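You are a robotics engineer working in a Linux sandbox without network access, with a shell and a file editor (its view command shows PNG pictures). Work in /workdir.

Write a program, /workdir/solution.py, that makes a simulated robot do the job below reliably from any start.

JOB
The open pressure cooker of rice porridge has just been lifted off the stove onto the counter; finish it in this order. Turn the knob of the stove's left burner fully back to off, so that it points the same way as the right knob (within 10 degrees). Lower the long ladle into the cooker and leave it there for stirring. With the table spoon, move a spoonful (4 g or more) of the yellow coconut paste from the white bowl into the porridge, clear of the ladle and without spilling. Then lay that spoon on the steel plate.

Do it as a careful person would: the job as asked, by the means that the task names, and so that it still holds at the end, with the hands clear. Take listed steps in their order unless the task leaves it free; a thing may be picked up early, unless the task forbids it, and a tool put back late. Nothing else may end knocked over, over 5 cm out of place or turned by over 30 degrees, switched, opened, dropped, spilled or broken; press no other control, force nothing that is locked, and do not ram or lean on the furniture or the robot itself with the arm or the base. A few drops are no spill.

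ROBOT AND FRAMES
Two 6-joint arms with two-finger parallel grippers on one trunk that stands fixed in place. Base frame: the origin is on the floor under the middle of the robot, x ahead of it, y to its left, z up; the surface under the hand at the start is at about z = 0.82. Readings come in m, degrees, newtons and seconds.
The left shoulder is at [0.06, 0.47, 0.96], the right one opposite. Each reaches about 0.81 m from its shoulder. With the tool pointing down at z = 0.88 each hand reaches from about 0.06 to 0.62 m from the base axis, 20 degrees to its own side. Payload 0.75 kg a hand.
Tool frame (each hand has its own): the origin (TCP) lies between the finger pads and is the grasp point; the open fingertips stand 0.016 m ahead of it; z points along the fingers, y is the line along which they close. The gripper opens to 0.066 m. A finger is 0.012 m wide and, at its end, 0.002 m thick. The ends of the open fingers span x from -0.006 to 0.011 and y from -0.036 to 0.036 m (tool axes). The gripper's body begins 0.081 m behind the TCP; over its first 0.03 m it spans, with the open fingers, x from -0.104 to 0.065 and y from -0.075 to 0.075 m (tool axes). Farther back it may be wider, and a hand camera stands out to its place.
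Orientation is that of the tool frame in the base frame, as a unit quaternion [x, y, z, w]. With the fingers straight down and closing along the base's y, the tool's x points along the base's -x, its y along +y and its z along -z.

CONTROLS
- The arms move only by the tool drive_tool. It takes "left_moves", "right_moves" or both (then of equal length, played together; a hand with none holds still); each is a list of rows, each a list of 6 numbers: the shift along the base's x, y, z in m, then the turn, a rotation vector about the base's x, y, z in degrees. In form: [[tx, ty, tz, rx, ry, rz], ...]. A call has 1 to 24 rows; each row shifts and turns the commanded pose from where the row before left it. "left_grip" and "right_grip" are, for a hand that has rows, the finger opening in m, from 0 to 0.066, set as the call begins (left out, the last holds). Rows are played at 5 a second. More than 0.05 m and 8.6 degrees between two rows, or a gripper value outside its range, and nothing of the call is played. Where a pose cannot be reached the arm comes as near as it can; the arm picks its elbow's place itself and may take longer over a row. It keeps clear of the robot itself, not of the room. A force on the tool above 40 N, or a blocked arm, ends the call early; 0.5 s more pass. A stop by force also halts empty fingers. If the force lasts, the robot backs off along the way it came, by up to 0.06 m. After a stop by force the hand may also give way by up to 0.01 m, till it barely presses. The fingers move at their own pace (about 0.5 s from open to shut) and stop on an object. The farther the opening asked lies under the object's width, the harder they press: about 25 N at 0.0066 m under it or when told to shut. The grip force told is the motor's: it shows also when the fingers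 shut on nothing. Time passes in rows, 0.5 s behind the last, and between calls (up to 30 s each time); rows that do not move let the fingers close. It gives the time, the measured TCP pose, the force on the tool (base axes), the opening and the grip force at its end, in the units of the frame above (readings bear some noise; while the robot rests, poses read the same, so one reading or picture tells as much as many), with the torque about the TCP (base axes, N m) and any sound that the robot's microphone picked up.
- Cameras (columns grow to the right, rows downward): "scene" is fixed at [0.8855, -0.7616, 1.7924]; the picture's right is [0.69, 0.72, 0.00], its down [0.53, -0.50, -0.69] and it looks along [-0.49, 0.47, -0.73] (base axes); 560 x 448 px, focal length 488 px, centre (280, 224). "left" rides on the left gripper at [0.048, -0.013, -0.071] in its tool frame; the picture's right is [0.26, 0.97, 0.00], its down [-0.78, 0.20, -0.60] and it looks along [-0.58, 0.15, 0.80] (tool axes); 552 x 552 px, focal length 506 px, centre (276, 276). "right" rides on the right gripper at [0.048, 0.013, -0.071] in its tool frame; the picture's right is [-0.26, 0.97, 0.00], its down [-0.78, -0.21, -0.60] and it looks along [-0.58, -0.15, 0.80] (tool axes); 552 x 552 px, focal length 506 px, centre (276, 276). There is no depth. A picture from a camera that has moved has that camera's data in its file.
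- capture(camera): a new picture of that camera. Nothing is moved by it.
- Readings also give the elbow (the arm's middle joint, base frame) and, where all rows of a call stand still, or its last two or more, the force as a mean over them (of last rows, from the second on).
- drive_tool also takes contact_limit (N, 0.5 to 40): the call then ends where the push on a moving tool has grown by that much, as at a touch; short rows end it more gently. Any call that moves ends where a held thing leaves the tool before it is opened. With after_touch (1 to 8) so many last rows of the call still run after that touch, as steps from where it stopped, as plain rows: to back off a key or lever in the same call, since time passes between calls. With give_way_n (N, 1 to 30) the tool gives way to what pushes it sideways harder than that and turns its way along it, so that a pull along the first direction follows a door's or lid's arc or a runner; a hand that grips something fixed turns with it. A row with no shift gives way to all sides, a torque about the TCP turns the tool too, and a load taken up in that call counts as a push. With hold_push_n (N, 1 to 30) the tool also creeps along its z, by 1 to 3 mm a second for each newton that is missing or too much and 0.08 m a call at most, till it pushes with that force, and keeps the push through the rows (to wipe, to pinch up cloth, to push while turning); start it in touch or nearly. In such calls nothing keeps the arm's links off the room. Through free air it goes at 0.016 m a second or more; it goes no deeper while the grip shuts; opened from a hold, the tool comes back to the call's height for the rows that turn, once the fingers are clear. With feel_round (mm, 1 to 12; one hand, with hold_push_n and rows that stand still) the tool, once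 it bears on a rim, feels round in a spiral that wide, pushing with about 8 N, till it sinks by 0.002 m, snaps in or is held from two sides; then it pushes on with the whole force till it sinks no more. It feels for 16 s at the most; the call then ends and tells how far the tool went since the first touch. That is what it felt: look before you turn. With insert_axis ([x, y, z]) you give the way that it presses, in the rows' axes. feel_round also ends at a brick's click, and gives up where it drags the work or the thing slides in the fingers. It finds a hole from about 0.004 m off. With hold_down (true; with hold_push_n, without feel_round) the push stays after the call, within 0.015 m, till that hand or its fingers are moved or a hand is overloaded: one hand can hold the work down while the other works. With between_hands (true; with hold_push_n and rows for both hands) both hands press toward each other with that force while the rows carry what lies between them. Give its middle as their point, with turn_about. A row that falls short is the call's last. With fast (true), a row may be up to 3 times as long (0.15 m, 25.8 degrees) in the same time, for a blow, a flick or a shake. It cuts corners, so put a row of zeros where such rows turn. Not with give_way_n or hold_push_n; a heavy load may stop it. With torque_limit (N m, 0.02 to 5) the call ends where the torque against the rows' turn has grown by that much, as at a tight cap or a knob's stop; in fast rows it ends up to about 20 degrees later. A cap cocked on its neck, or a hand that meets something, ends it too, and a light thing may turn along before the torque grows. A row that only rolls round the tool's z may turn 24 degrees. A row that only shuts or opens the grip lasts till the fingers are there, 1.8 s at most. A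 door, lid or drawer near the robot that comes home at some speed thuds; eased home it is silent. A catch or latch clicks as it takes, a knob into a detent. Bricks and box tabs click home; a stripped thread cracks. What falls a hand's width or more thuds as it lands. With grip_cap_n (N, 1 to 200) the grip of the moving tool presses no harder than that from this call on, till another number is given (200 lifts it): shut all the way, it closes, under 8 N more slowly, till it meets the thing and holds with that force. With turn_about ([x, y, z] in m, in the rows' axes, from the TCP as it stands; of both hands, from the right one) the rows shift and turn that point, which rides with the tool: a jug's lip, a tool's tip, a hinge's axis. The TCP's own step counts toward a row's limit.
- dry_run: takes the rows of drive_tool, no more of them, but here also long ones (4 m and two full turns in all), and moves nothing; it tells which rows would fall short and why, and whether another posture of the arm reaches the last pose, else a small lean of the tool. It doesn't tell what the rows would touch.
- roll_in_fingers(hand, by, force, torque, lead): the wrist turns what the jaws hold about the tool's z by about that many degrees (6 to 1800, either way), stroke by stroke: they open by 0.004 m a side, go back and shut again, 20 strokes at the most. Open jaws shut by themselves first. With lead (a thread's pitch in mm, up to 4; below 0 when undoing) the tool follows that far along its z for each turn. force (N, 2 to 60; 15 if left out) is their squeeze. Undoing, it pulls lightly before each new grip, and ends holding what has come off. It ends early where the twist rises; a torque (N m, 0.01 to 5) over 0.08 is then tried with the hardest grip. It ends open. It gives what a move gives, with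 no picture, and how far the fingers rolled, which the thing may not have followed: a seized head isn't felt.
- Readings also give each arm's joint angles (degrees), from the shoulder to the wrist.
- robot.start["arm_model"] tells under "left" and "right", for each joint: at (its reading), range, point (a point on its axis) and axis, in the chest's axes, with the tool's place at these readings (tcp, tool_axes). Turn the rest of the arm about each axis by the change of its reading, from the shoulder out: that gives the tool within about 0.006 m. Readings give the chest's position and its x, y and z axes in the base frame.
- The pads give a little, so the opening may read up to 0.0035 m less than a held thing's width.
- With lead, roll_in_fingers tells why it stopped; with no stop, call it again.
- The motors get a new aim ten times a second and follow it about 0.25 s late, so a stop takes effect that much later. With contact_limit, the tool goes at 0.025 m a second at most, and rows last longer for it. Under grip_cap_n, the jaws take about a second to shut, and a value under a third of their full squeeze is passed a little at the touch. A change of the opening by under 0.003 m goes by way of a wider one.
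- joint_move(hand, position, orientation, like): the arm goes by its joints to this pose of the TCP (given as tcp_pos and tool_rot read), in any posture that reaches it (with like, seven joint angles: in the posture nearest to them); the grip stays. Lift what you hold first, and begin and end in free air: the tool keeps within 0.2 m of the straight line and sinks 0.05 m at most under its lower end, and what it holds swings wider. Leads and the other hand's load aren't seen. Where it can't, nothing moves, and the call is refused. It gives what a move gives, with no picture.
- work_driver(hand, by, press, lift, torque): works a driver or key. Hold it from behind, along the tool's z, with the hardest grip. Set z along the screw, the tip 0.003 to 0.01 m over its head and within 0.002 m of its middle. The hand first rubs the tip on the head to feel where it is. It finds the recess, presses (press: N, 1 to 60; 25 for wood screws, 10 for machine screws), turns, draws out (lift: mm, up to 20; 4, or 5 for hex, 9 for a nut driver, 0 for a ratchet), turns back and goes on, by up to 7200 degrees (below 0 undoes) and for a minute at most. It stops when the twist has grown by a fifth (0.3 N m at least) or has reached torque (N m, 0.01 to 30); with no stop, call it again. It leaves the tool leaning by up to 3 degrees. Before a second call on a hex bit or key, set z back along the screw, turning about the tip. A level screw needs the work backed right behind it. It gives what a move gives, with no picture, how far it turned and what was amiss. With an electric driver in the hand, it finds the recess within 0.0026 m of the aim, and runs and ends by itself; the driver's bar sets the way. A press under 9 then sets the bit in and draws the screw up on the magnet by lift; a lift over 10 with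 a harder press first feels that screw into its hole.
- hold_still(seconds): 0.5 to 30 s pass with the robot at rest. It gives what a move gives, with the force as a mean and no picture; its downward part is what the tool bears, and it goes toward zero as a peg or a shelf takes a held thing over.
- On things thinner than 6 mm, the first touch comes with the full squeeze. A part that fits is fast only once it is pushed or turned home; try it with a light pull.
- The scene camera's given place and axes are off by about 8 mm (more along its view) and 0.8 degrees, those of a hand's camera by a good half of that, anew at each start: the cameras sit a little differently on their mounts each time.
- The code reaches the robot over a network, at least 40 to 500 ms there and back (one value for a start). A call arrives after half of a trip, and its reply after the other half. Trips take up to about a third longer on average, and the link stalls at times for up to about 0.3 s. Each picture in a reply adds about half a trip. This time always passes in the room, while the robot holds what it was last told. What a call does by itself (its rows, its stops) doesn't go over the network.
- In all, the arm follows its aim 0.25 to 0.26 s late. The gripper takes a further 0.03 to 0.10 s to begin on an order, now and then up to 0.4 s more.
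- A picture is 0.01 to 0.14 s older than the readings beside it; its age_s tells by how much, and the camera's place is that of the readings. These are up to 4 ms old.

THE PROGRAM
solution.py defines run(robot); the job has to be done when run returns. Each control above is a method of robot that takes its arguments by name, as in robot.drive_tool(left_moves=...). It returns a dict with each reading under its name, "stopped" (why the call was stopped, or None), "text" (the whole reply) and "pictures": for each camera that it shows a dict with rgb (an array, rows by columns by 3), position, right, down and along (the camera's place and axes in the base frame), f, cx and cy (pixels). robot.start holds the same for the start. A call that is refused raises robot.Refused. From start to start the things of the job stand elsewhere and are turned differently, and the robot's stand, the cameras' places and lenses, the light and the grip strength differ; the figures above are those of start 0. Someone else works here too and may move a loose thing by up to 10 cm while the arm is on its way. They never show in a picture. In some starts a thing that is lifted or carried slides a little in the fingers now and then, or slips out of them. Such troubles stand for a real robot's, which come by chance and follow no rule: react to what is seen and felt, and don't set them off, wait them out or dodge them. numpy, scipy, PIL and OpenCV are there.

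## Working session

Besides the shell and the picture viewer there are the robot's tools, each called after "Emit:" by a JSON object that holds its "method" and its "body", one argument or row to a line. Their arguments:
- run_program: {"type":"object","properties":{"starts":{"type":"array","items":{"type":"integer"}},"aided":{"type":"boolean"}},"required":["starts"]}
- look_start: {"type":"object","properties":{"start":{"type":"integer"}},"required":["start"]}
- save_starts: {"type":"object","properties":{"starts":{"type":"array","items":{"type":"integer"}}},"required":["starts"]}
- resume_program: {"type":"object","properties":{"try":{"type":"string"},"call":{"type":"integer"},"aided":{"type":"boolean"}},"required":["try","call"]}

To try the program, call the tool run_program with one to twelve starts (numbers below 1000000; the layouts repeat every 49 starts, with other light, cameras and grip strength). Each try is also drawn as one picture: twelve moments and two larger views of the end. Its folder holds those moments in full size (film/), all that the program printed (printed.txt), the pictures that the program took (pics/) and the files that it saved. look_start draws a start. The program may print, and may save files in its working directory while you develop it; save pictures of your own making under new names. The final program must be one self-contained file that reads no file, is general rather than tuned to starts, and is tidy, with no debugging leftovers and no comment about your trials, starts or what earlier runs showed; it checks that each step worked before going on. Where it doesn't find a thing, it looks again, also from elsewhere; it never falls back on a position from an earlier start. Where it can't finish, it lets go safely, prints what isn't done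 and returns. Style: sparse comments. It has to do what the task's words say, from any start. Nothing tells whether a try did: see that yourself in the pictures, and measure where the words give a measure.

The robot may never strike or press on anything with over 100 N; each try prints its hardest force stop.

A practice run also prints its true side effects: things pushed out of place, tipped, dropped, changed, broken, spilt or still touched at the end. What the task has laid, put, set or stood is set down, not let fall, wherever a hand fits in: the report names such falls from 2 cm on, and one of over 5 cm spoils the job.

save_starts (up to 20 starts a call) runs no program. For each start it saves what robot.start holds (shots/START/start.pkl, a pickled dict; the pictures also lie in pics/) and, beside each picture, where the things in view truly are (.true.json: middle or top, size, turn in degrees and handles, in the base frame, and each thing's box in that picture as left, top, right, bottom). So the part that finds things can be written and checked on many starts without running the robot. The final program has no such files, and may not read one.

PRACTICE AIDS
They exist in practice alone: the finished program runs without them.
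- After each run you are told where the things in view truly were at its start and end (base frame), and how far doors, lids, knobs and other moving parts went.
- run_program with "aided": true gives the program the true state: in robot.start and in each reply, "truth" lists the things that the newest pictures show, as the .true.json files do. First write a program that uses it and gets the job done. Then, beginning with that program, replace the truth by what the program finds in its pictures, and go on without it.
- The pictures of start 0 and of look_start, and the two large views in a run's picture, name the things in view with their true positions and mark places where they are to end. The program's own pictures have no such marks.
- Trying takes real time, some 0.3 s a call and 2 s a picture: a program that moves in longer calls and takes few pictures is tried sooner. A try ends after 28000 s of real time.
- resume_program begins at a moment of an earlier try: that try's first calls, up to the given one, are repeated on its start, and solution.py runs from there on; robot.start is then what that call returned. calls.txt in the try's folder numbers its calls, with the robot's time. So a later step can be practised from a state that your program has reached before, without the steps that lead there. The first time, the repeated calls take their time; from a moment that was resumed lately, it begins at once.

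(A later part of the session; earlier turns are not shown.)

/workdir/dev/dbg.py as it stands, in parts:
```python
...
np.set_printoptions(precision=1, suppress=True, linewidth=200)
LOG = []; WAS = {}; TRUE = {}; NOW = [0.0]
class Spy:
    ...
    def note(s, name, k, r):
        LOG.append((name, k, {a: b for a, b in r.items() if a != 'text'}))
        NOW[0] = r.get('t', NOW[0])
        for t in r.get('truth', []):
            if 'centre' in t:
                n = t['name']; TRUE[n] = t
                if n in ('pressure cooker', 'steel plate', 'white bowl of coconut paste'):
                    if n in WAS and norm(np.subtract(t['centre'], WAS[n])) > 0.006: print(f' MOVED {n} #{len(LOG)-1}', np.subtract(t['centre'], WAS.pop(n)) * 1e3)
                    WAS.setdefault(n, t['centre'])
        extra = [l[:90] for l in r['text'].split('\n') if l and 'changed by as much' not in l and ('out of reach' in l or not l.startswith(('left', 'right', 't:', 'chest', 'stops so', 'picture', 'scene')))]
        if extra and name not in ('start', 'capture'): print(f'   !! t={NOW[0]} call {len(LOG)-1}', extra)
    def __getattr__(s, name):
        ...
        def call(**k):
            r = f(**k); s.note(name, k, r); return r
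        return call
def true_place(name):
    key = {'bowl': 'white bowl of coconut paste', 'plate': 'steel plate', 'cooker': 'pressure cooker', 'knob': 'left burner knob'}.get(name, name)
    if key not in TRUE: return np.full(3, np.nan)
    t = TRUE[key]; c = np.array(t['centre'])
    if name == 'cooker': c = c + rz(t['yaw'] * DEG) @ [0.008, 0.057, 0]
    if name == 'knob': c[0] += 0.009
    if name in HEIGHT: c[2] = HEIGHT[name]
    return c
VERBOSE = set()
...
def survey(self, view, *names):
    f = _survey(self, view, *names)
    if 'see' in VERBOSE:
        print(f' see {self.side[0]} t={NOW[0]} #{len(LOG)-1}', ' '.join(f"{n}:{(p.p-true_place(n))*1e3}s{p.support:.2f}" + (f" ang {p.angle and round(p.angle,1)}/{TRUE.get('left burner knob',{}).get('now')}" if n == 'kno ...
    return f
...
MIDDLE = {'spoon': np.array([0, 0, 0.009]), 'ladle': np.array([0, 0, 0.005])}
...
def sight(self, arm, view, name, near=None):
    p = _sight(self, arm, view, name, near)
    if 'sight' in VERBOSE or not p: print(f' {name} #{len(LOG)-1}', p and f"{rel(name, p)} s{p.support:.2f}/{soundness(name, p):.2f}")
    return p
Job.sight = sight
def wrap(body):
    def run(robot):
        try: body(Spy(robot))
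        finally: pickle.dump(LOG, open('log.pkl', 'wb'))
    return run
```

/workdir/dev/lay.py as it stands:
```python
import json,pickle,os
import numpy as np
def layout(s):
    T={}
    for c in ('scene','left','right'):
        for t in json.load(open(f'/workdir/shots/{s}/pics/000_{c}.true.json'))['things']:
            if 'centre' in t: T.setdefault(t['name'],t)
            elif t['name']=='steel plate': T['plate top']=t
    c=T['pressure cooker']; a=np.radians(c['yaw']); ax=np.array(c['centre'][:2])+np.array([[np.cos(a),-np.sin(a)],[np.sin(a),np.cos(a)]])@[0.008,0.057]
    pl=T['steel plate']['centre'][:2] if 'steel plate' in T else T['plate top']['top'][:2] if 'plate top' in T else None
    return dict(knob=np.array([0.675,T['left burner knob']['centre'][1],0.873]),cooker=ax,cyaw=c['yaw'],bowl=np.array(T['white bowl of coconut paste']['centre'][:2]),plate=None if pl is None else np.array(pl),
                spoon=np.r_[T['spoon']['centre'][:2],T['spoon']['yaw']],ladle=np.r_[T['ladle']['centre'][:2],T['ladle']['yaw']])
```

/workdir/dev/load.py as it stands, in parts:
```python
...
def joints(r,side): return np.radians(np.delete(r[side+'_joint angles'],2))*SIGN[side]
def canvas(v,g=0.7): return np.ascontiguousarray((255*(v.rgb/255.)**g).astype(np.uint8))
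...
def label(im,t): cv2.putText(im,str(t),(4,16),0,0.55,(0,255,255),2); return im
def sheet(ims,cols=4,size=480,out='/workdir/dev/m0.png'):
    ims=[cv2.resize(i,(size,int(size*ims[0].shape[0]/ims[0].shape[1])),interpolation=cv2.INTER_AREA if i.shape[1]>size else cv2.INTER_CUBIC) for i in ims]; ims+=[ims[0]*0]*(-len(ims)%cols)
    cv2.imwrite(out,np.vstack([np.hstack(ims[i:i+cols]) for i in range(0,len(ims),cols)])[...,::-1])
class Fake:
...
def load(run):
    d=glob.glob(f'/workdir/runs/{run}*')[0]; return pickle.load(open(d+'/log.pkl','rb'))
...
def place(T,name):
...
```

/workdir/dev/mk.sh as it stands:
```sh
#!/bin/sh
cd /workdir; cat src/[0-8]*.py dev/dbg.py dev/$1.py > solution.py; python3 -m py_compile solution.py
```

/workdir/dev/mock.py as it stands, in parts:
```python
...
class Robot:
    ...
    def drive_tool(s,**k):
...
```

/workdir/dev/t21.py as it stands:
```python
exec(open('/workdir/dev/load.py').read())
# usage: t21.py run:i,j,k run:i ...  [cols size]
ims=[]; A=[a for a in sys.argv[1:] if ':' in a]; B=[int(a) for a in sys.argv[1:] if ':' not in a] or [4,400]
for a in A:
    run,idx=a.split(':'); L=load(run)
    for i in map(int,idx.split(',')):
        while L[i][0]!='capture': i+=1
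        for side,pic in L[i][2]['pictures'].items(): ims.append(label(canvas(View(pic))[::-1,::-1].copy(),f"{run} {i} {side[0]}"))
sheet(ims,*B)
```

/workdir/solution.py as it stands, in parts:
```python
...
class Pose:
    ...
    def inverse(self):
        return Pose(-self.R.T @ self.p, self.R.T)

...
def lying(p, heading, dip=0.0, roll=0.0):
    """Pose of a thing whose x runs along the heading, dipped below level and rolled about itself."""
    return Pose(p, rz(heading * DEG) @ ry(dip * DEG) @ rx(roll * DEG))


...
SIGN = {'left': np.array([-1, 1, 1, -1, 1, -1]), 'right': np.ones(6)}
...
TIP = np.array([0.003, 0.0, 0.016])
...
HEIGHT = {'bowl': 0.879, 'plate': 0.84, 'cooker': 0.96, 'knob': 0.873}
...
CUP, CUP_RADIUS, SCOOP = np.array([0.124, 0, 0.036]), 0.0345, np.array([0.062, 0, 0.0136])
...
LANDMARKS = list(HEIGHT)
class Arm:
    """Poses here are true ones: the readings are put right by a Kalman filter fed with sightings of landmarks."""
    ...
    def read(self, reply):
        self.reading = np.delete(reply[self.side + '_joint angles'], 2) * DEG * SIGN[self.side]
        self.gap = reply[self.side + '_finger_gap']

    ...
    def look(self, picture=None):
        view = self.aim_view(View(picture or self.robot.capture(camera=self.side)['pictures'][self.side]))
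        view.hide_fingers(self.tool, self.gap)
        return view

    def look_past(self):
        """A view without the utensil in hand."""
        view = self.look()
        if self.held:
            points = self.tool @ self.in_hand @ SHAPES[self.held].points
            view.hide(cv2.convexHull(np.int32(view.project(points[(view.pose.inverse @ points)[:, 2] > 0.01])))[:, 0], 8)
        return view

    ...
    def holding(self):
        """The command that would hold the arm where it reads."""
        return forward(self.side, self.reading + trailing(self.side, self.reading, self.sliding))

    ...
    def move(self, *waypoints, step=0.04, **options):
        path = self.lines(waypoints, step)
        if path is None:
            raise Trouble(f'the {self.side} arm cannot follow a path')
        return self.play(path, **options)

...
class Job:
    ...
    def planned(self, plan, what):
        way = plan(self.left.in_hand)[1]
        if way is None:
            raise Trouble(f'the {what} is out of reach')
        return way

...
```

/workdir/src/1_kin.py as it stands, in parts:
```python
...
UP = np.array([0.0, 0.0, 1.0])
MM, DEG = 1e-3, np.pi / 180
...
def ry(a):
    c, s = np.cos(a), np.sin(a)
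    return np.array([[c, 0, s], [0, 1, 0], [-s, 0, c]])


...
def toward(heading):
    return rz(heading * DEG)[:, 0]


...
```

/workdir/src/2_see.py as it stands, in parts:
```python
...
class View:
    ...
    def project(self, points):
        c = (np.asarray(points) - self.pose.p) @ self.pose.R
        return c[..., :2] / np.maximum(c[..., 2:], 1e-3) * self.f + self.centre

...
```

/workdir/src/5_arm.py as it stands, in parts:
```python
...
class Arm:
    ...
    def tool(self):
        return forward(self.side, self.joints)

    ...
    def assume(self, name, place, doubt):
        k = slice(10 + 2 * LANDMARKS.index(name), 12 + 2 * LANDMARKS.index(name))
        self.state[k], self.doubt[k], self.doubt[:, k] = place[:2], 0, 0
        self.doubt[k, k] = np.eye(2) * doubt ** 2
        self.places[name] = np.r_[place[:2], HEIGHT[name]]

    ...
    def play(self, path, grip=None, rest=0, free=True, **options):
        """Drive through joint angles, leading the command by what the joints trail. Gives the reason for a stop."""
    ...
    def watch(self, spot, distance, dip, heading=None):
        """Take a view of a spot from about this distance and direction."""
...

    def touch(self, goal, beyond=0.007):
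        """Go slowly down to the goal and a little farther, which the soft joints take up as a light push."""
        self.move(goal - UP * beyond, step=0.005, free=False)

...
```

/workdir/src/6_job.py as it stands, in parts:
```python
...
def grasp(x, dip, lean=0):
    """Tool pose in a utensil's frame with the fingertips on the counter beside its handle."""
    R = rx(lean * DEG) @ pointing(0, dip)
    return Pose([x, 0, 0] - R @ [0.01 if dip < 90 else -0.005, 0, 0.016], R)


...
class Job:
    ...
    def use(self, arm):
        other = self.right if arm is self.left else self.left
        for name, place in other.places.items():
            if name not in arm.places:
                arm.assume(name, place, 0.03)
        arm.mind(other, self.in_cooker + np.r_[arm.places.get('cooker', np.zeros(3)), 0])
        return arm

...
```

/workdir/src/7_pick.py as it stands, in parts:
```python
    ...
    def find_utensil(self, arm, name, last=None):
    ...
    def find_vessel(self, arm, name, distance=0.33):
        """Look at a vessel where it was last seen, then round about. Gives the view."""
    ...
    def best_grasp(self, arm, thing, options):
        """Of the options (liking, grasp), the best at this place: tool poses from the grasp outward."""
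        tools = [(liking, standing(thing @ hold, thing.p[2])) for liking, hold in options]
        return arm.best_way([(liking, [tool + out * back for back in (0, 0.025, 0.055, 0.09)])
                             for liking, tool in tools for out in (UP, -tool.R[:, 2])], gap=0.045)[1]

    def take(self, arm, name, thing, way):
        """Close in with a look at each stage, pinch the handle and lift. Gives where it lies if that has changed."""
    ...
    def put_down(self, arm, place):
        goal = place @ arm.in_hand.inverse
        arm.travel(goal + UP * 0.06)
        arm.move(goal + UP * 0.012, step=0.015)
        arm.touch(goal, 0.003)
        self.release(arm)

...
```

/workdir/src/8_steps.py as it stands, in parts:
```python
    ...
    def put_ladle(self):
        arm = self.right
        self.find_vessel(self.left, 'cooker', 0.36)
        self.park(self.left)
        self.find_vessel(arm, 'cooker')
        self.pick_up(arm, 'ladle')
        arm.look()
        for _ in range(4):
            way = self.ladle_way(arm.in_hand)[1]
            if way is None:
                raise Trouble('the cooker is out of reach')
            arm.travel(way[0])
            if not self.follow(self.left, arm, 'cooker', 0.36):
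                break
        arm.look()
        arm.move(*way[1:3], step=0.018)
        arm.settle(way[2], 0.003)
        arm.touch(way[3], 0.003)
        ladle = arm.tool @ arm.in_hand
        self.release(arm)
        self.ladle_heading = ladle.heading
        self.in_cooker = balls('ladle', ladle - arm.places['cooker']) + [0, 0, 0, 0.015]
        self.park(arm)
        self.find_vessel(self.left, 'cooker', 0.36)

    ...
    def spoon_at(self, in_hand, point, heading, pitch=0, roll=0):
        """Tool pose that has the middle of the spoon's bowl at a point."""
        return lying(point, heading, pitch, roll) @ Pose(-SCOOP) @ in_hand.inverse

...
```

View /workdir/dev/m0.png

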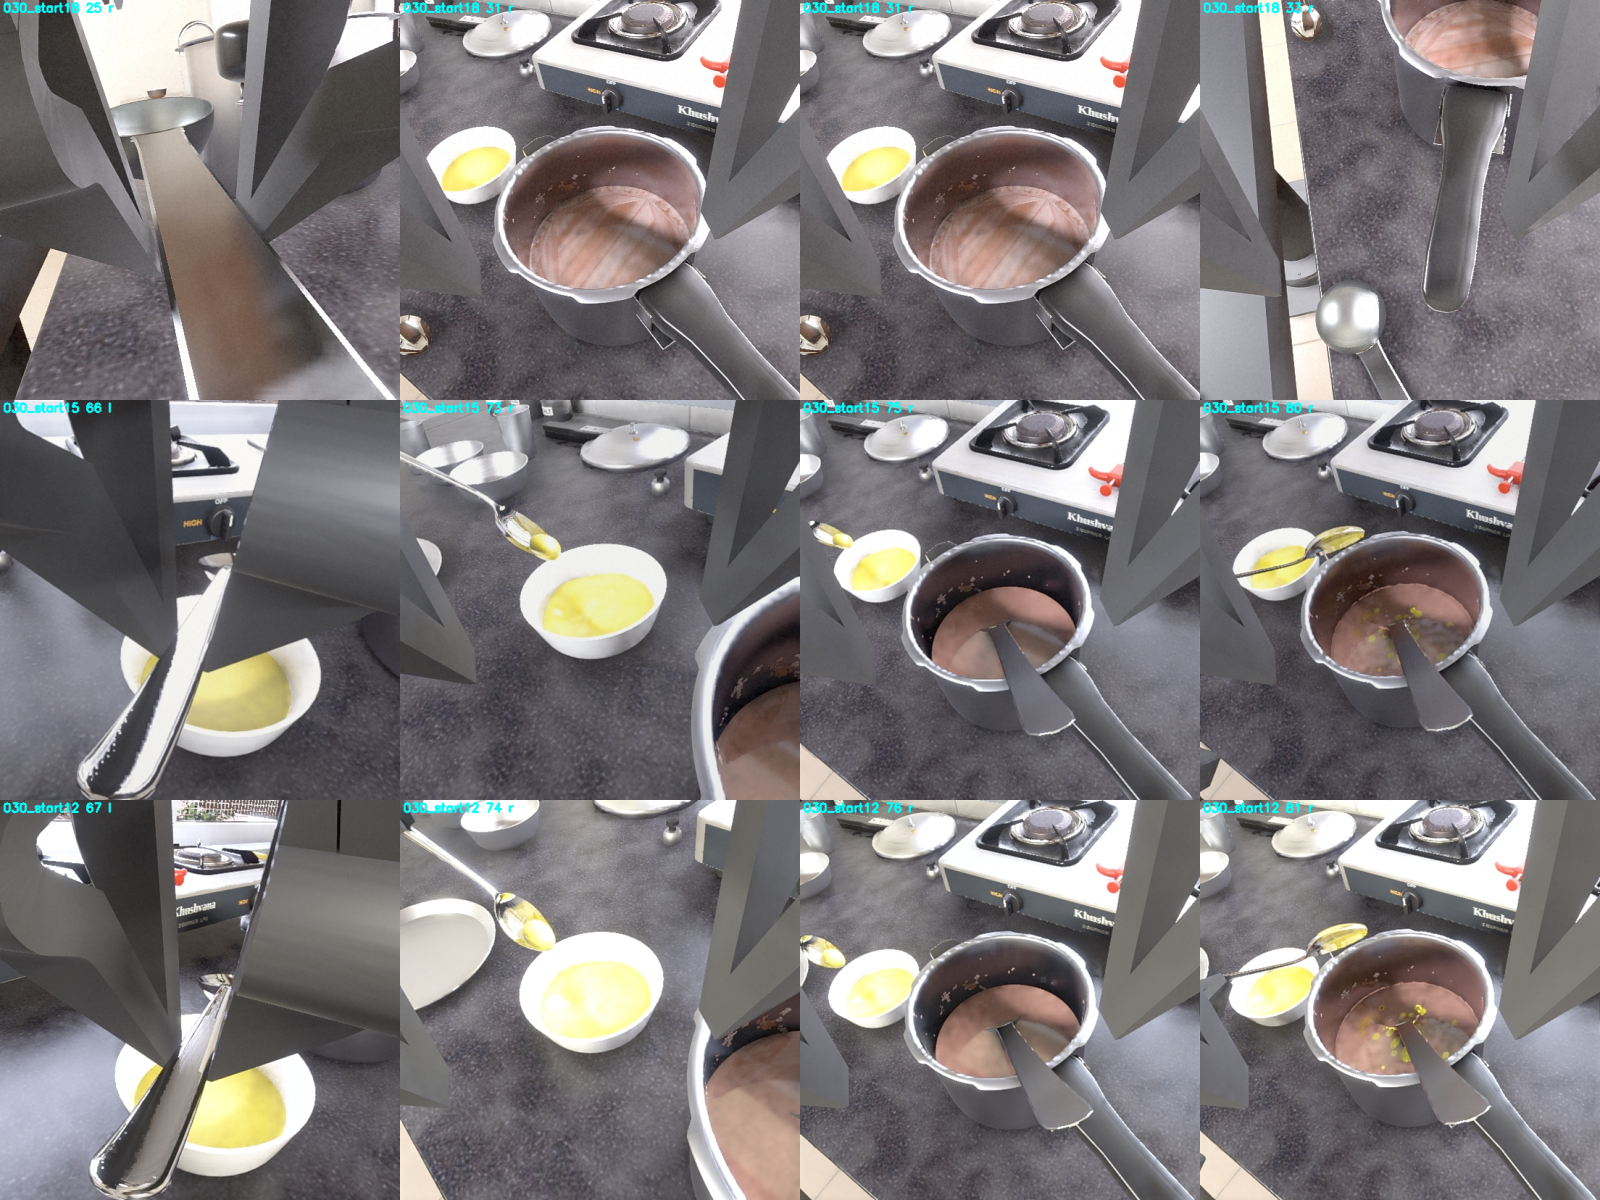

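```bash
cd /workdir/dev; python3 - <<'E'
p='dbg.py'; s=open(p).read()
s=s.replace("def wrap(body):","""import copy, base64, zlib
JOB = []
_init = Job.__init__
def init(self, robot): _init(self, robot); JOB[:] = [self]
Job.__init__ = init
def plain(o):
    if isinstance(o, Pose): return ('Pose', o.p.copy(), o.R.copy())
    if isinstance(o, dict): return {k: plain(v) for k, v in o.items()}
    return copy.deepcopy(o)
def unplain(o):
    if isinstance(o, tuple) and len(o) == 3 and isinstance(o[0], str): return Pose(o[1], o[2])
    if isinstance(o, dict): return {k: unplain(v) for k, v in o.items()}
    return o
def snapshot():
    j = JOB[0]; skip = ('robot', 'reply', 'left', 'right', 'empty')
    return {k: plain({a: b for a, b in vars(o).items() if a not in skip}) for k, o in (('job', j), ('left', j.left), ('right', j.right))}
def restore(robot):
    S = unplain(pickle.loads(zlib.decompress(base64.b64decode(SNAP))))
    job = Job.__new__(Job); vars(job).update(S['job']); job.robot = robot
    for side in ('left', 'right'):
        a = Arm.__new__(Arm); vars(a).update(S[side]); a.robot = robot; a.read(robot.start); setattr(job, side, a)
        if 'command' not in S[side]: a.command = a.holding()
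    JOB[:] = [job]; return job
def wrap(body):""")
s=s.replace("            r = f(**k); s.note(name, k, r); return r","            r = f(**k); s.note(name, k, r)\n            if JOB: LOG[-1][2]['snap'] = snapshot()\n            return r")
s=s.replace("    if 'sight' in VERBOSE or not p:","    MISS[0] += not p\n    if 'sight' in VERBOSE or not p and MISS[0] < 5:").replace("LOG = []; WAS","MISS = [0]; LOG = []; WAS")
s=s.replace("print(f'   !! t={NOW[0]} call {len(LOG)-1}', extra)","print(f' !! #{len(LOG)-1}', [e.replace('the force on the tool passed its limit ', '')[:58] for e in extra if e != 'heard: click'] or 'click')")
open(p,'w').write(s)
E
cat > res.py <<'E'
# usage: res.py run call script  -> solution.py that restores the job's state at that call
exec(open('/workdir/dev/load.py').read())
import base64,zlib
run,call,script=sys.argv[1],int(sys.argv[2]),sys.argv[3]; L=load(run)
if 'snap' in L[call][2]: S=L[call][2]['snap']
else:
    S={'job':{'in_cooker':np.zeros((0,4)),'ladle_heading':50}}
    for side in SIGN:
        a=Arm(Fake(L),side); d={k:v for k,v in vars(a).items() if k not in('robot','command')}; d['mount']=('Pose',a.mount.p,a.mount.R); d['trust']=.3; S[side]=d
    d=S['left']; r=L[call][2]; d['state']=r['state']; d['in_hand']=('Pose',)+r['in_hand']; d['held']='spoon'; d['sliding']=r['wanted'][2]
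    d['doubt']=np.diag(np.r_[np.diag(d['doubt'])[:10]*.2,[.005**2]*8])
    d['places']={n:np.r_[d['state'][10+2*i:12+2*i],HEIGHT[n]] for i,n in enumerate(LANDMARKS)}
src=''.join(open(f).read() for f in sorted(glob.glob('/workdir/src/[0-8]*.py')))+open('/workdir/dev/dbg.py').read()
open('/workdir/solution.py','w').write(src+f"\nSNAP = {base64.b64encode(zlib.compress(pickle.dumps(S)))!r}\n"+open(f'/workdir/dev/{script}.py').read())
E
cat > x7.py <<'E'
_play2 = Arm.play = _play
def body(robot):
    job = restore(robot); arm = job.left
    print(arm.survey(arm.look_past(), 'bowl').keys(), (arm.places['bowl'] - true_place('bowl')) * 1e3, 'dip', np.degrees(np.arcsin(-arm.in_hand.inverse.R[2, 2])).round(), 'x', (arm.in_hand.inverse @ TIP * 1e3))
    job.right.look()
    way = job.planned(job.scooping_way, 'bowl'); b0 = true_place('bowl')
    for k, w in enumerate(way[1:]):
        arm.move(w, step=0.008)
        e = arm.tool @ arm.in_hand; t = TRUE['spoon']
        T = lying(t['centre'], t['yaw'], t['tilt']) @ Pose(-MIDDLE['spoon']); F = lying(true_place('bowl'), t['yaw']).inverse
        print(k + 1, 'want', (lying(arm.places['bowl'], e.heading).inverse @ (w @ arm.in_hand @ SCOOP) * 1e3).round(), 'true', (F @ (T @ SCOOP) * 1e3).round(), 'tilt', t['tilt'], round(np.degrees(np.arccos(e.R[2, 2]))), ((true_place('bowl') - b0) * 1e3)[:2])
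run = wrap(body)
E
python3 res.py 030_start15 65 x7
```

```text
(no output)
```

Emit:
{"method": "resume_program", "body": {
  "try": "030_start15",
  "call": 65,
  "aided": true
}}

```text
start 15: the program ran to its end; ended at 114 s after 18 calls; force stops 2, the hardest at 40 N; side effects: paste spoon is still touched; picture: runs/031_start15/film.png
truly, at the start (base frame, m): left burner knob middle [0.666, 0.02, 0.873], turned to 90.0 degrees (shut 0.0, open 180.0); ladle middle [0.298, -0.397, 0.825], turned -89.0 degrees; pressure cooker middle [0.432, -0.177, 0.89], turned 0.0 degrees; spoon middle [0.323, 0.179, 0.829], turned -112.0 degrees; white bowl of coconut paste middle [0.47, 0.13, 0.85], turned -90.0 degrees; steel plate top [0.323, 0.416, 0.821], turned -83.0 degrees; steel plate middle [0.323, 0.416, 0.83], turned -83.0 degrees
truly, at the end (base frame, m): left burner knob middle [0.666, 0.02, 0.873], turned to -0.0 degrees (shut 0.0, open 180.0); ladle middle [0.402, -0.161, 0.927], turned -131.0 degrees; pressure cooker middle [0.432, -0.177, 0.89], turned 0.0 degrees; spoon middle [0.424, 0.169, 0.902], turned -39.0 degrees; white bowl of coconut paste middle [0.472, 0.128, 0.85], turned -90.0 degrees; steel plate middle [0.323, 0.416, 0.83], turned -83.0 degrees; pressure weight middle [0.735, 0.265, 0.837], turned -90.0 degrees; steel bowl middle [0.585, 0.51, 0.845], turned -90.0 degrees
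truly, parts that move: left burner knob turns from 0 (shut) to 180 (open) degrees: 90 at the start, -0 to 90 on the way, -0 at the end; lighter button slides from 0 (shut) to 14 (open) mm: -0 at the start, -0 to -0 on the way, -0 at the end; right burner knob turns from 0 (shut) to 180 (open) degrees: 0 at the start, 0 to 0 on the way, 0 at the end
dict_keys(['bowl']) [-10.5  -5.1   0. ] dip 52.0 x [-38.8   0.    4.4]
1 want [-20.   0.  26.] true [-18.   3.  25.] tilt 40 40 [0. 0.]
2 want [-23.   0.   1.] true [-22.   4.   0.] tilt 44 44 [0. 0.]
3 want [-23.   0. -24.] true [-23.   3. -25.] tilt 44 44 [0. 0.]
4 want [-14.   0. -27.] true [-17.   3. -30.] tilt 41 40 [0. 0.]
5 want [ -0.   0. -29.] true [ -3.   2. -32.] tilt 34 33 [0. 0.]
6 want [ 10.   0. -30.] true [  3.   2. -33.] tilt 30 28 [ 2. -2.]
7 want [ 8.  0. -4.] true [ -5.   2. -26.] tilt 37 26 [ 2. -2.]
8 want [-23.   0.   1.] true [-41.   3. -15.] tilt 56 43 [ 2. -2.]
9 want [-23.   0. -24.] true [-30.   3. -28.] tilt 47 44 [ 2. -2.]
10 want [-14.  -0. -27.] true [-20.   3. -29.] tilt 41 40 [ 2. -2.]
11 want [ -0.   0. -29.] true [ -6.   2. -32.] tilt 34 33 [ 2. -2.]
12 want [ 10.   0. -30.] true [  4.   1. -33.] tilt 30 28 [ 2. -2.]
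13 want [ 11.  -0. -22.] true [  6.   2. -27.] tilt 25 21 [ 2. -2.]
14 want [ 12.  -0. -10.] true [  6.   3. -20.] tilt 19 14 [ 2. -2.]
15 want [10.  0.  8.] true [  3.   2. -17.] tilt 20 7 [ 2. -2.]
16 want [ 5.  0. 40.] true [-5.  2. -0.] tilt 26 4 [ 2. -2.]
```

```bash
cd /workdir/dev; python3 - <<'E'
exec(open('/workdir/dev/load.py').read())
for run in sorted(glob.glob('/workdir/runs/029*')+glob.glob('/workdir/runs/030*')):
    L=pickle.load(open(run+'/log.pkl','rb'))
    for i,(n,k,r) in enumerate(L):
        if k.get('left_grip')==0 and i>12 and 'in_hand' in L[i+1][2]:
            H=Pose(*L[i+1][2]['in_hand']).inverse; t=[t for t in r['truth'] if t['name']=='spoon'][0]
            piv=[]
            for n2,k2,r2 in L[i+1:i+14]:
                if 'in_hand' in r2:
                    q=joints(r2,'left'); a=Arm.__new__(Arm); a.side='left'; a.state=r2['state']; a.reading=q; e=a.tool@Pose(*r2['in_hand']); tt=[t for t in r2['truth'] if t['name']=='spoon']
                    if tt: piv.append(round(tt[0]['tilt']-np.degrees(np.arccos(e.R[2,2])))); last=(e.inverse@tt[0]['centre'])[0]*1e3 if len(piv)==1 else last
            print(run[-11:],i,'x',round((H@TIP)[0]*1e3-last),'dip',round(np.degrees(np.arcsin(-H.R[2,2]))),'gap',r['left_finger_gap'],'F',r['left_gripper_force'],'push',r['left_force'],piv)
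E
ls /workdir/runs/030_start15/film | head -20
```

```text
/029_start6 60 x -42 dip 48 gap 0.0097 F 32.9 push [1.1, 2.9, -0.6] [0, 0, 0, 1, 0]
/029_start7 55 x -40 dip 61 gap 0.0097 F 27.2 push [1.9, -0.1, 0.6] [-1, 0, 0, 2, 2]
/029_start9 54 x -50 dip 48 gap 0.0104 F 33.0 push [1.2, -0.5, -0.2] [-1, 0, -1, -1, -4]
030_start10 50 x -48 dip 47 gap 0.0099 F 24.0 push [0.1, -1.7, -1.2] [-1, -20, -44, -4, -20]
030_start11 79 x -41 dip 47 gap 0.0146 F 0.0 push [5.2, 0.5, 0.7] [-2, -20, -44, -44, -5, -20]
030_start12 63 x -38 dip 47 gap 0.0099 F 20.1 push [-4.1, 5.7, 14.7] [3, 0, 1, 31, 33]
030_start14 96 x -50 dip 52 gap 0.0099 F 29.7 push [-6.5, 7.0, 12.7] [7, 9, 9, 6, 3]
030_start15 62 x -33 dip 52 gap 0.0099 F 22.4 push [-3.1, 7.1, 18.5] [0, 0, 1, 30, 31]
030_start16 62 x -43 dip 47 gap 0.0098 F 31.4 push [-5.4, 9.2, 18.2] [5, 1, 1, 0, 3, -1]
/030_start5 63 x -40 dip 47 gap 0.0095 F 31.0 push [-7.8, 7.8, 19.0] [0, 0, 0, 0, -1, -1]
00_0s.png
01_17s.png
02_31s.png
03_46s.png
04_58s.png
05_69s.png
06_74s.png
07_85s.png
08_100s.png
09_113s.png
10_129s.png
11_141s.png
```

```bash
cd /workdir/dev; cat > x7.py <<'E'
_play2 = Arm.play = _play
def body(robot):
    job = restore(robot); arm = job.left
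    arm.survey(arm.look_past(), 'bowl'); job.right.look()
    h = (arm.tool @ arm.in_hand).heading
    def at(s, z, p): return job.spoon_at(arm.in_hand, arm.places['bowl'] + (toward(h) * s + UP * z) * MM, h, p)
    def piv(): e = arm.tool @ arm.in_hand; return round(TRUE['spoon']['tilt'] - np.degrees(np.arccos(e.R[2, 2])))
    stroke = [(-23, 1, 44), (-23, -24, 44), (-14, -27, 40), (0, -29, 33), (8, -30, 28)]
    for name, step, out in (('slow', 0.0015, [(9, -22, 21), (10, -10, 14), (10, 8, 7), (5, 25, 4)]), ('mid', 0.003, [(9, -22, 21), (10, -10, 14), (10, 8, 7), (5, 25, 4)]), ('back', 0.006, [(-5, -20, 22), (-18, -10, 14), (-25, 0, 10), (-25, 25, 4)]), ('fast', 0.008, [(9, -22, 21), (10, -10, 14), (10, 8, 7), (5, 25, 4)])):
        arm.move(at(-20, 26, 40), step=0.02); arm.move(*[at(*w) for w in stroke], step=0.006); r = [piv()]
        for w in out: arm.move(at(*w), step=step); r.append(piv())
        print(name, r)
        c = arm.in_hand.inverse @ TIP
        arm.in_hand = arm.in_hand @ Pose(c, ry(r[-1] * DEG)) @ Pose(-c)
run = wrap(body)
E
python3 res.py 030_start15 65 x7
```

```text
(no output)
```

Emit:
{"method": "resume_program", "body": {
  "try": "030_start15",
  "call": 65,
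  "aided": true
}}

```text
start 15: the program ran to its end; ended at 148 s after 26 calls; force stops 0; side effects: paste spoon is still touched; picture: runs/032_start15/film.png
truly, at the start (base frame, m): left burner knob middle [0.666, 0.02, 0.873], turned to 90.0 degrees (shut 0.0, open 180.0); ladle middle [0.298, -0.397, 0.825], turned -89.0 degrees; pressure cooker middle [0.432, -0.177, 0.89], turned 0.0 degrees; spoon middle [0.323, 0.179, 0.829], turned -112.0 degrees; white bowl of coconut paste middle [0.47, 0.13, 0.85], turned -90.0 degrees; steel plate top [0.323, 0.416, 0.821], turned -83.0 degrees; steel plate middle [0.323, 0.416, 0.83], turned -83.0 degrees
truly, at the end (base frame, m): left burner knob middle [0.666, 0.02, 0.873], turned to -0.0 degrees (shut 0.0, open 180.0); ladle middle [0.402, -0.161, 0.927], turned -131.0 degrees; pressure cooker middle [0.432, -0.177, 0.89], turned 0.0 degrees; spoon middle [0.426, 0.169, 0.877], turned -42.0 degrees; white bowl of coconut paste middle [0.471, 0.129, 0.85], turned -90.0 degrees; steel plate middle [0.323, 0.416, 0.83], turned -83.0 degrees; pressure weight middle [0.735, 0.265, 0.837], turned -90.0 degrees; steel bowl middle [0.585, 0.51, 0.845], turned -90.0 degrees
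truly, parts that move: left burner knob turns from 0 (shut) to 180 (open) degrees: 90 at the start, -0 to 90 on the way, -0 at the end; lighter button slides from 0 (shut) to 14 (open) mm: -0 at the start, -0 to -0 on the way, -0 at the end
slow [2, 3, 4, 8, 9]
mid [2, 2, 4, 8, 8]
 !! #19 ['left hand out of reach, approached as far as the arm can: ']
 !! #20 ['left hand out of reach, approached as far as the arm can: ']
back [1, 1, -1, -1, 4]
 !! #24 ['left hand out of reach, approached as far as the arm can: ']
 !! #25 ['left hand out of reach, approached as far as the arm can: ']
 !! #26 ['left hand out of reach, approached as far as the arm can: ']
fast [-1, -2, -2, 3, 4]
```

```bash
cd /workdir/dev; cat > x7.py <<'E'
_play2 = Arm.play = _play
def body(robot):
    job = restore(robot); arm = job.left
    arm.survey(arm.look_past(), 'bowl'); job.right.look()
    h = (arm.tool @ arm.in_hand).heading
    def at(s, z, p): return job.spoon_at(arm.in_hand, arm.places['bowl'] + (toward(h) * s + UP * z) * MM, h, p)
    def piv(): e = arm.tool @ arm.in_hand; return round(TRUE['spoon']['tilt'] - abs(np.degrees(np.arccos(e.R[2, 2]))))
    stroke = [(-23, -24, 44), (-14, -27, 40), (0, -29, 33), (10, -30, 28)]
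    arm.move(at(-20, 26, 40), at(-23, 1, 44), step=0.02); r = []
    for part in (stroke, [(-8, -19, 30), (-28, -5, 38)], stroke, [(-5, -20, 25)], [(-18, -10, 20)], [(-24, 0, 13)], [(-18, 20, 5)], [(0, 85, 3)]):
        arm.move(*[at(*w) for w in part], step=0.006); r.append(piv())
    print(r)
    job.use(job.right).watch(arm.tool @ arm.in_hand @ SCOOP, 0.25, 50)
    arm.move(at(-110, 85, 3)); job.right.look()
run = wrap(body)
E
python3 res.py 030_start15 65 x7
```

```text
(no output)
```

Emit:
{"method": "resume_program", "body": {
  "try": "030_start15",
  "call": 65,
  "aided": true
}}

```text
start 15: the program ran to its end; ended at 117 s after 15 calls; force stops 0; side effects: paste spoon is still touched; picture: runs/033_start15/film.png
truly, at the start (base frame, m): left burner knob middle [0.666, 0.02, 0.873], turned to 90.0 degrees (shut 0.0, open 180.0); ladle middle [0.298, -0.397, 0.825], turned -89.0 degrees; pressure cooker middle [0.432, -0.177, 0.89], turned 0.0 degrees; spoon middle [0.323, 0.179, 0.829], turned -112.0 degrees; white bowl of coconut paste middle [0.47, 0.13, 0.85], turned -90.0 degrees; steel plate top [0.323, 0.416, 0.821], turned -83.0 degrees; steel plate middle [0.323, 0.416, 0.83], turned -83.0 degrees
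truly, at the end (base frame, m): left burner knob middle [0.666, 0.02, 0.873], turned to -0.0 degrees (shut 0.0, open 180.0); ladle middle [0.402, -0.161, 0.927], turned -131.0 degrees; pressure cooker middle [0.432, -0.177, 0.89], turned 0.0 degrees; spoon middle [0.34, 0.243, 0.962], turned -40.0 degrees; white bowl of coconut paste middle [0.473, 0.128, 0.85], turned -90.0 degrees; steel plate middle [0.323, 0.416, 0.83], turned -83.0 degrees; lighter button middle [0.716, -0.132, 0.916], slid to -0.0 (shut 0.0, open 0.014); steel bowl middle [0.585, 0.51, 0.845], turned -90.0 degrees; gas lighter middle [0.805, -0.139, 0.915], turned -94.0 degrees
truly, parts that move: left burner knob turns from 0 (shut) to 180 (open) degrees: 90 at the start, -0 to 90 on the way, -0 at the end; lighter button slides from 0 (shut) to 14 (open) mm: -0 at the start, -0 to -0 on the way, -0 at the end; right burner knob turns from 0 (shut) to 180 (open) degrees: 0 at the start, 0 to 0 on the way, 0 at the end
[1, 5, 2, 3, 3, 4, 4, 4]
```

```bash
cd /workdir/dev; python3 t21.py 033_start15:11,15 2 552
```

```text
(no output)
```

View /workdir/dev/m0.png

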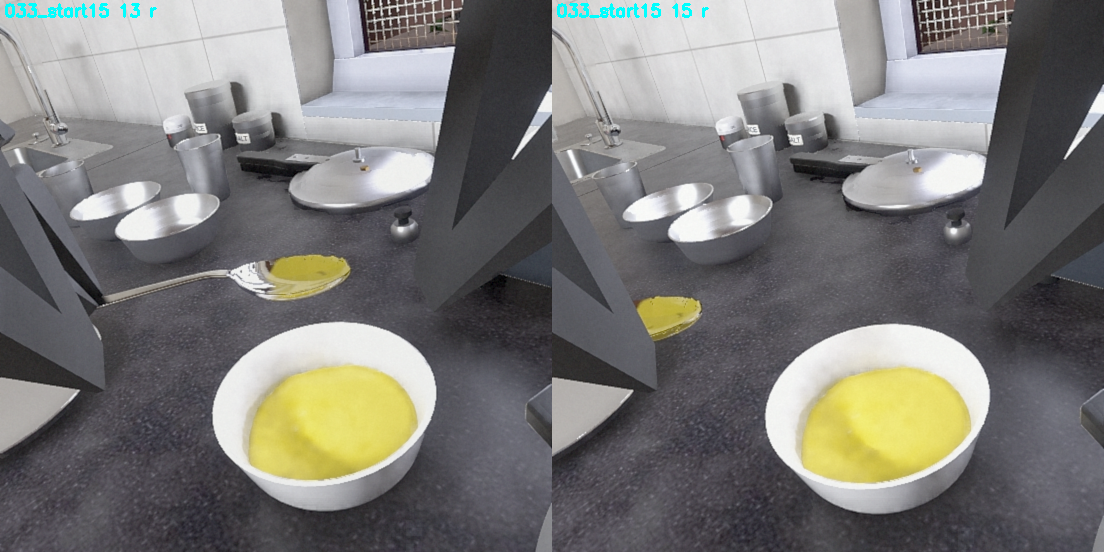

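```bash
cd /workdir/dev; cat > x7.py <<'E'
_play2 = Arm.play = _play
def body(robot):
    job = restore(robot); arm = job.left
    arm.survey(arm.look_past(), 'bowl'); job.right.look()
    h = (arm.tool @ arm.in_hand).heading
    def at(s, z, p): return job.spoon_at(arm.in_hand, arm.places['bowl'] + (toward(h) * s + UP * z) * MM, h, p)
    def piv(): e = arm.tool @ arm.in_hand; return round(TRUE['spoon']['tilt'] - abs(np.degrees(np.arccos(e.R[2, 2]))))
    job.use(job.right).watch(arm.places['bowl'] + UP * 0.05, 0.27, 50)
    stroke = [(-23, -24, 44), (-14, -27, 40), (0, -29, 33), (12, -30, 27)]
    arm.move(at(-20, 26, 40), at(-23, 1, 44), step=0.02); r = []
    for part in (stroke, [(13, -22, 20), (14, -10, 12), (14, 8, 3), (8, 30, 0), (0, 70, 0)]):
        arm.move(*[at(*w) for w in part], step=0.005); r.append(piv())
    print(r); job.right.look()
    c = arm.in_hand.inverse @ TIP
    arm.in_hand = arm.in_hand @ Pose(c, ry(r[-1] * DEG)) @ Pose(-c)
    for p in (15, 22, 30, 38, 46):
        arm.move(at(-10, 70, p), rest=10); arm.move(at(0, 70, 8)); job.right.look()
run = wrap(body)
E
python3 res.py 030_start15 65 x7
cat > t22.py <<'E'
exec(open('/workdir/dev/load.py').read())
# crops round the spoon's scoop in right-camera pictures: t22.py run [run...]
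ims=[]
for run in sys.argv[1:]:
  L=load(run)
  for i,(n,k,r) in enumerate(L):
    if n=='capture' and 'right' in r['pictures']:
        t=[t for t in r['truth'] if t['name']=='spoon']
        if not t or t[0]['centre'][2]<.87: continue
        t=t[0]; v=View(r['pictures']['right']); c=v.project(lying(t['centre'],t['yaw'],t['tilt'] if t['tilt']<60 else 0)@[.05,0,.004]); k=3.
        M=np.array([[k,0,200-k*c[0]],[0,k,150-k*c[1]]])
        ims.append(label(cv2.warpAffine(canvas(v,1),M,(400,300),flags=cv2.INTER_CUBIC)[::-1,::-1].copy(),f"{run} {i} tilt {t['tilt']}"))
sheet(ims,4,400)
E
```

```text
(no output)
```

Emit:
{"method": "resume_program", "body": {
  "try": "030_start15",
  "call": 65,
  "aided": true
}}

```text
start 15: the program ran to its end; ended at 133 s after 24 calls; force stops 0; side effects: spilled 3 ml or g; paste spoon is still touched; something was spilt; picture: runs/034_start15/film.png
truly, at the start (base frame, m): left burner knob middle [0.666, 0.02, 0.873], turned to 90.0 degrees (shut 0.0, open 180.0); ladle middle [0.298, -0.397, 0.825], turned -89.0 degrees; pressure cooker middle [0.432, -0.177, 0.89], turned 0.0 degrees; spoon middle [0.323, 0.179, 0.829], turned -112.0 degrees; white bowl of coconut paste middle [0.47, 0.13, 0.85], turned -90.0 degrees; steel plate top [0.323, 0.416, 0.821], turned -83.0 degrees; steel plate middle [0.323, 0.416, 0.83], turned -83.0 degrees
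truly, at the end (base frame, m): left burner knob middle [0.666, 0.02, 0.873], turned to -0.0 degrees (shut 0.0, open 180.0); ladle middle [0.402, -0.161, 0.927], turned -131.0 degrees; pressure cooker middle [0.432, -0.177, 0.89], turned 0.0 degrees; spoon middle [0.421, 0.173, 0.943], turned -40.0 degrees; white bowl of coconut paste middle [0.473, 0.127, 0.85], turned -90.0 degrees; steel plate top [0.323, 0.416, 0.821], turned -83.0 degrees; steel plate middle [0.323, 0.416, 0.83], turned -83.0 degrees; pressure weight middle [0.735, 0.265, 0.837], turned -90.0 degrees; steel bowl middle [0.585, 0.51, 0.845], turned -90.0 degrees; lighter button middle [0.716, -0.132, 0.916], slid to -0.0 (shut 0.0, open 0.014)
truly, parts that move: left burner knob turns from 0 (shut) to 180 (open) degrees: 90 at the start, -0 to 90 on the way, -0 at the end; lighter button slides from 0 (shut) to 14 (open) mm: -0 at the start, -0 to -0 on the way, -0 at the end
[1, 21]
```

```bash
cd /workdir/dev; python3 t22.py 034
```

```text
(no output)
```

View /workdir/dev/m0.png

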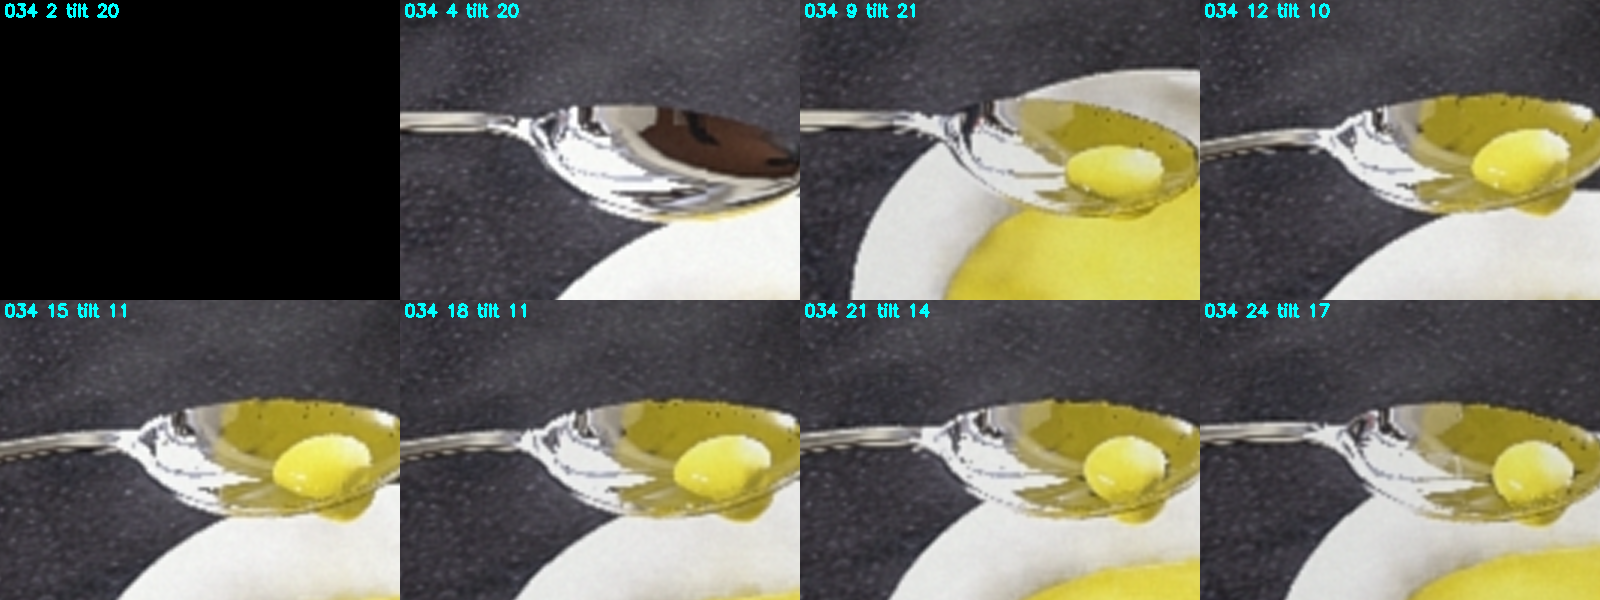

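```bash
cd /workdir; python3 - <<'E'
p='src/5_arm.py'; s=open(p).read()
old=s[s.index("    def touch(self"):]
new='''    def touch(self, goal):
        """Go slowly down through the goal till the counter is met. The joints' friction can feign a touch."""
        for force in (7, 8, 10, 13, 16, 20):
            self.move(goal - UP * 0.008, step=0.004, contact_limit=force, free=False)
            if self.tool.p[2] < goal.p[2] + 0.004:
                break

    def lower(self, goal):
        """Go slowly down a little past the goal, so that what is held comes to bear."""
        self.move(goal - UP * 0.003, step=0.005, free=False)

    def set_grip(self, gap):
        for _ in range(3):
            if not self.play([], grip=gap, rest=3):
                break


'''
s=s.replace(old,new); open(p,'w').write(s)
for p,a,b in (('src/7_pick.py',"arm.touch(goal, 0.003)","arm.lower(goal)"),('src/8_steps.py',"arm.touch(way[3], 0.003)","arm.lower(way[3])")):
    s=open(p).read(); assert a in s; open(p,'w').write(s.replace(a,b))
E
cd dev; cat > x8.py <<'E'
_play2 = Arm.play = _play
def body(robot):
    job = Job(robot); arm = job.use(job.left); job.left.assume('knob', [0.675, 0.02], 0.02)
    job.find_vessel(arm, 'bowl'); thing = job.find_utensil(arm, 'spoon'); place = thing
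    def piv(): e = arm.tool @ arm.in_hand; return round(TRUE['spoon']['tilt'] - abs(np.degrees(np.arccos(e.R[2, 2]))))
    for x, dip in ((-48, 50), (-20, 50), (-35, 50), (-60, 50), (-42, 62)):
        for _ in range(3):
            if not arm.held:
                thing = job.find_utensil(arm, 'spoon', place.p)
                job.take(arm, 'spoon', thing, job.best_grasp(arm, thing, [(0, grasp(x * MM, dip))]))
        if not arm.held: print(x, 'no grasp'); continue
        e = arm.tool @ arm.in_hand; tx = round(((arm.in_hand.inverse @ TIP)[0] - (e.inverse @ TRUE['spoon']['centre'])[0]) * 1e3); r = [piv()]
        up = arm.tool
        for k in (0.02, 0.045):
            robot.drive_tool(left_moves=[[0, 0, k, 0, 0, 0], [0] * 6, [0, 0, -k, 0, 0, 0], [0] * 6] * 5); r.append(piv())
        robot.drive_tool(left_moves=[[0, 0, 0.12, 0, 0, 0], [0] * 6, [0, 0, -0.12, 0, 0, 0], [0] * 6] * 3 + [[0] * 6] * 3, fast=True); r.append(piv())
        print(x, tx, dip, arm.gap, LOG[-1][2]['left_gripper_force'], r)
        job.put_down(arm, place)
run = wrap(body)
E
./mk.sh x8; python3 - <<'E'
exec(open('/workdir/dev/load.py').read())
for run in sorted(glob.glob('/workdir/runs/029*')+glob.glob('/workdir/runs/030*')):
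    L=pickle.load(open(run+'/log.pkl','rb')); print(run[-11:],L[5][2].get('left_gripper_force'),max(r.get('right_gripper_force',0) for n,k,r in L),end='; ')
E
```

```text
/029_start5 0.0 31.3; /029_start6 25.0 33.6; /029_start7 19.7 27.3; /029_start9 25.7 33.3; 030_start10 18.8 24.0; 030_start11 25.1 33.4; 030_start12 14.5 20.1; 030_start14 23.4 30.3; 030_start15 16.0 22.7; 030_start16 23.4 31.3; 030_start18 24.5 33.1; /030_start5 24.1 31.6; 
```

Emit:
{"method": "run_program", "body": {
  "starts": [15],
  "aided": true
}}

```text
start 15: the program ran to its end; ended at 189 s after 106 calls; force stops 0; side effects: the machine was left at fault (leak stove); picture: runs/035_start15/film.png
truly, at the start (base frame, m): left burner knob middle [0.666, 0.02, 0.873], turned to 90.0 degrees (shut 0.0, open 180.0); ladle middle [0.298, -0.397, 0.825], turned -89.0 degrees; pressure cooker middle [0.432, -0.177, 0.89], turned 0.0 degrees; spoon middle [0.323, 0.179, 0.829], turned -112.0 degrees; white bowl of coconut paste middle [0.47, 0.13, 0.85], turned -90.0 degrees; steel plate top [0.323, 0.416, 0.821], turned -83.0 degrees; steel plate middle [0.323, 0.416, 0.83], turned -83.0 degrees
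truly, at the end (base frame, m): left burner knob middle [0.666, 0.02, 0.873], turned to 90.0 degrees (shut 0.0, open 180.0); ladle middle [0.298, -0.397, 0.825], turned -89.0 degrees; pressure cooker middle [0.432, -0.177, 0.89], turned 0.0 degrees; spoon middle [0.326, 0.18, 0.829], turned -111.0 degrees; white bowl of coconut paste middle [0.47, 0.13, 0.85], turned -90.0 degrees; steel plate middle [0.323, 0.416, 0.83], turned -83.0 degrees; steel bowl middle [0.585, 0.51, 0.845], turned -90.0 degrees; pressure weight middle [0.735, 0.265, 0.837], turned -90.0 degrees
truly, parts that move: left burner knob turns from 0 (shut) to 180 (open) degrees: 90 at the start, 90 to 90 on the way, 90 at the end
-48 -35 50 0.0102 21.9 [0, 2, 2, 13]
-20 -5 50 0.0077 22.2 [0, 1, 1, 2]
-35 -21 50 0.0093 22.4 [0, 2, 2, 3]
-60 -43 50 0.0109 22.0 [22, 30, 30, 29]
-42 -27 62 0.0096 22.1 [0, 3, 3, 14]
```

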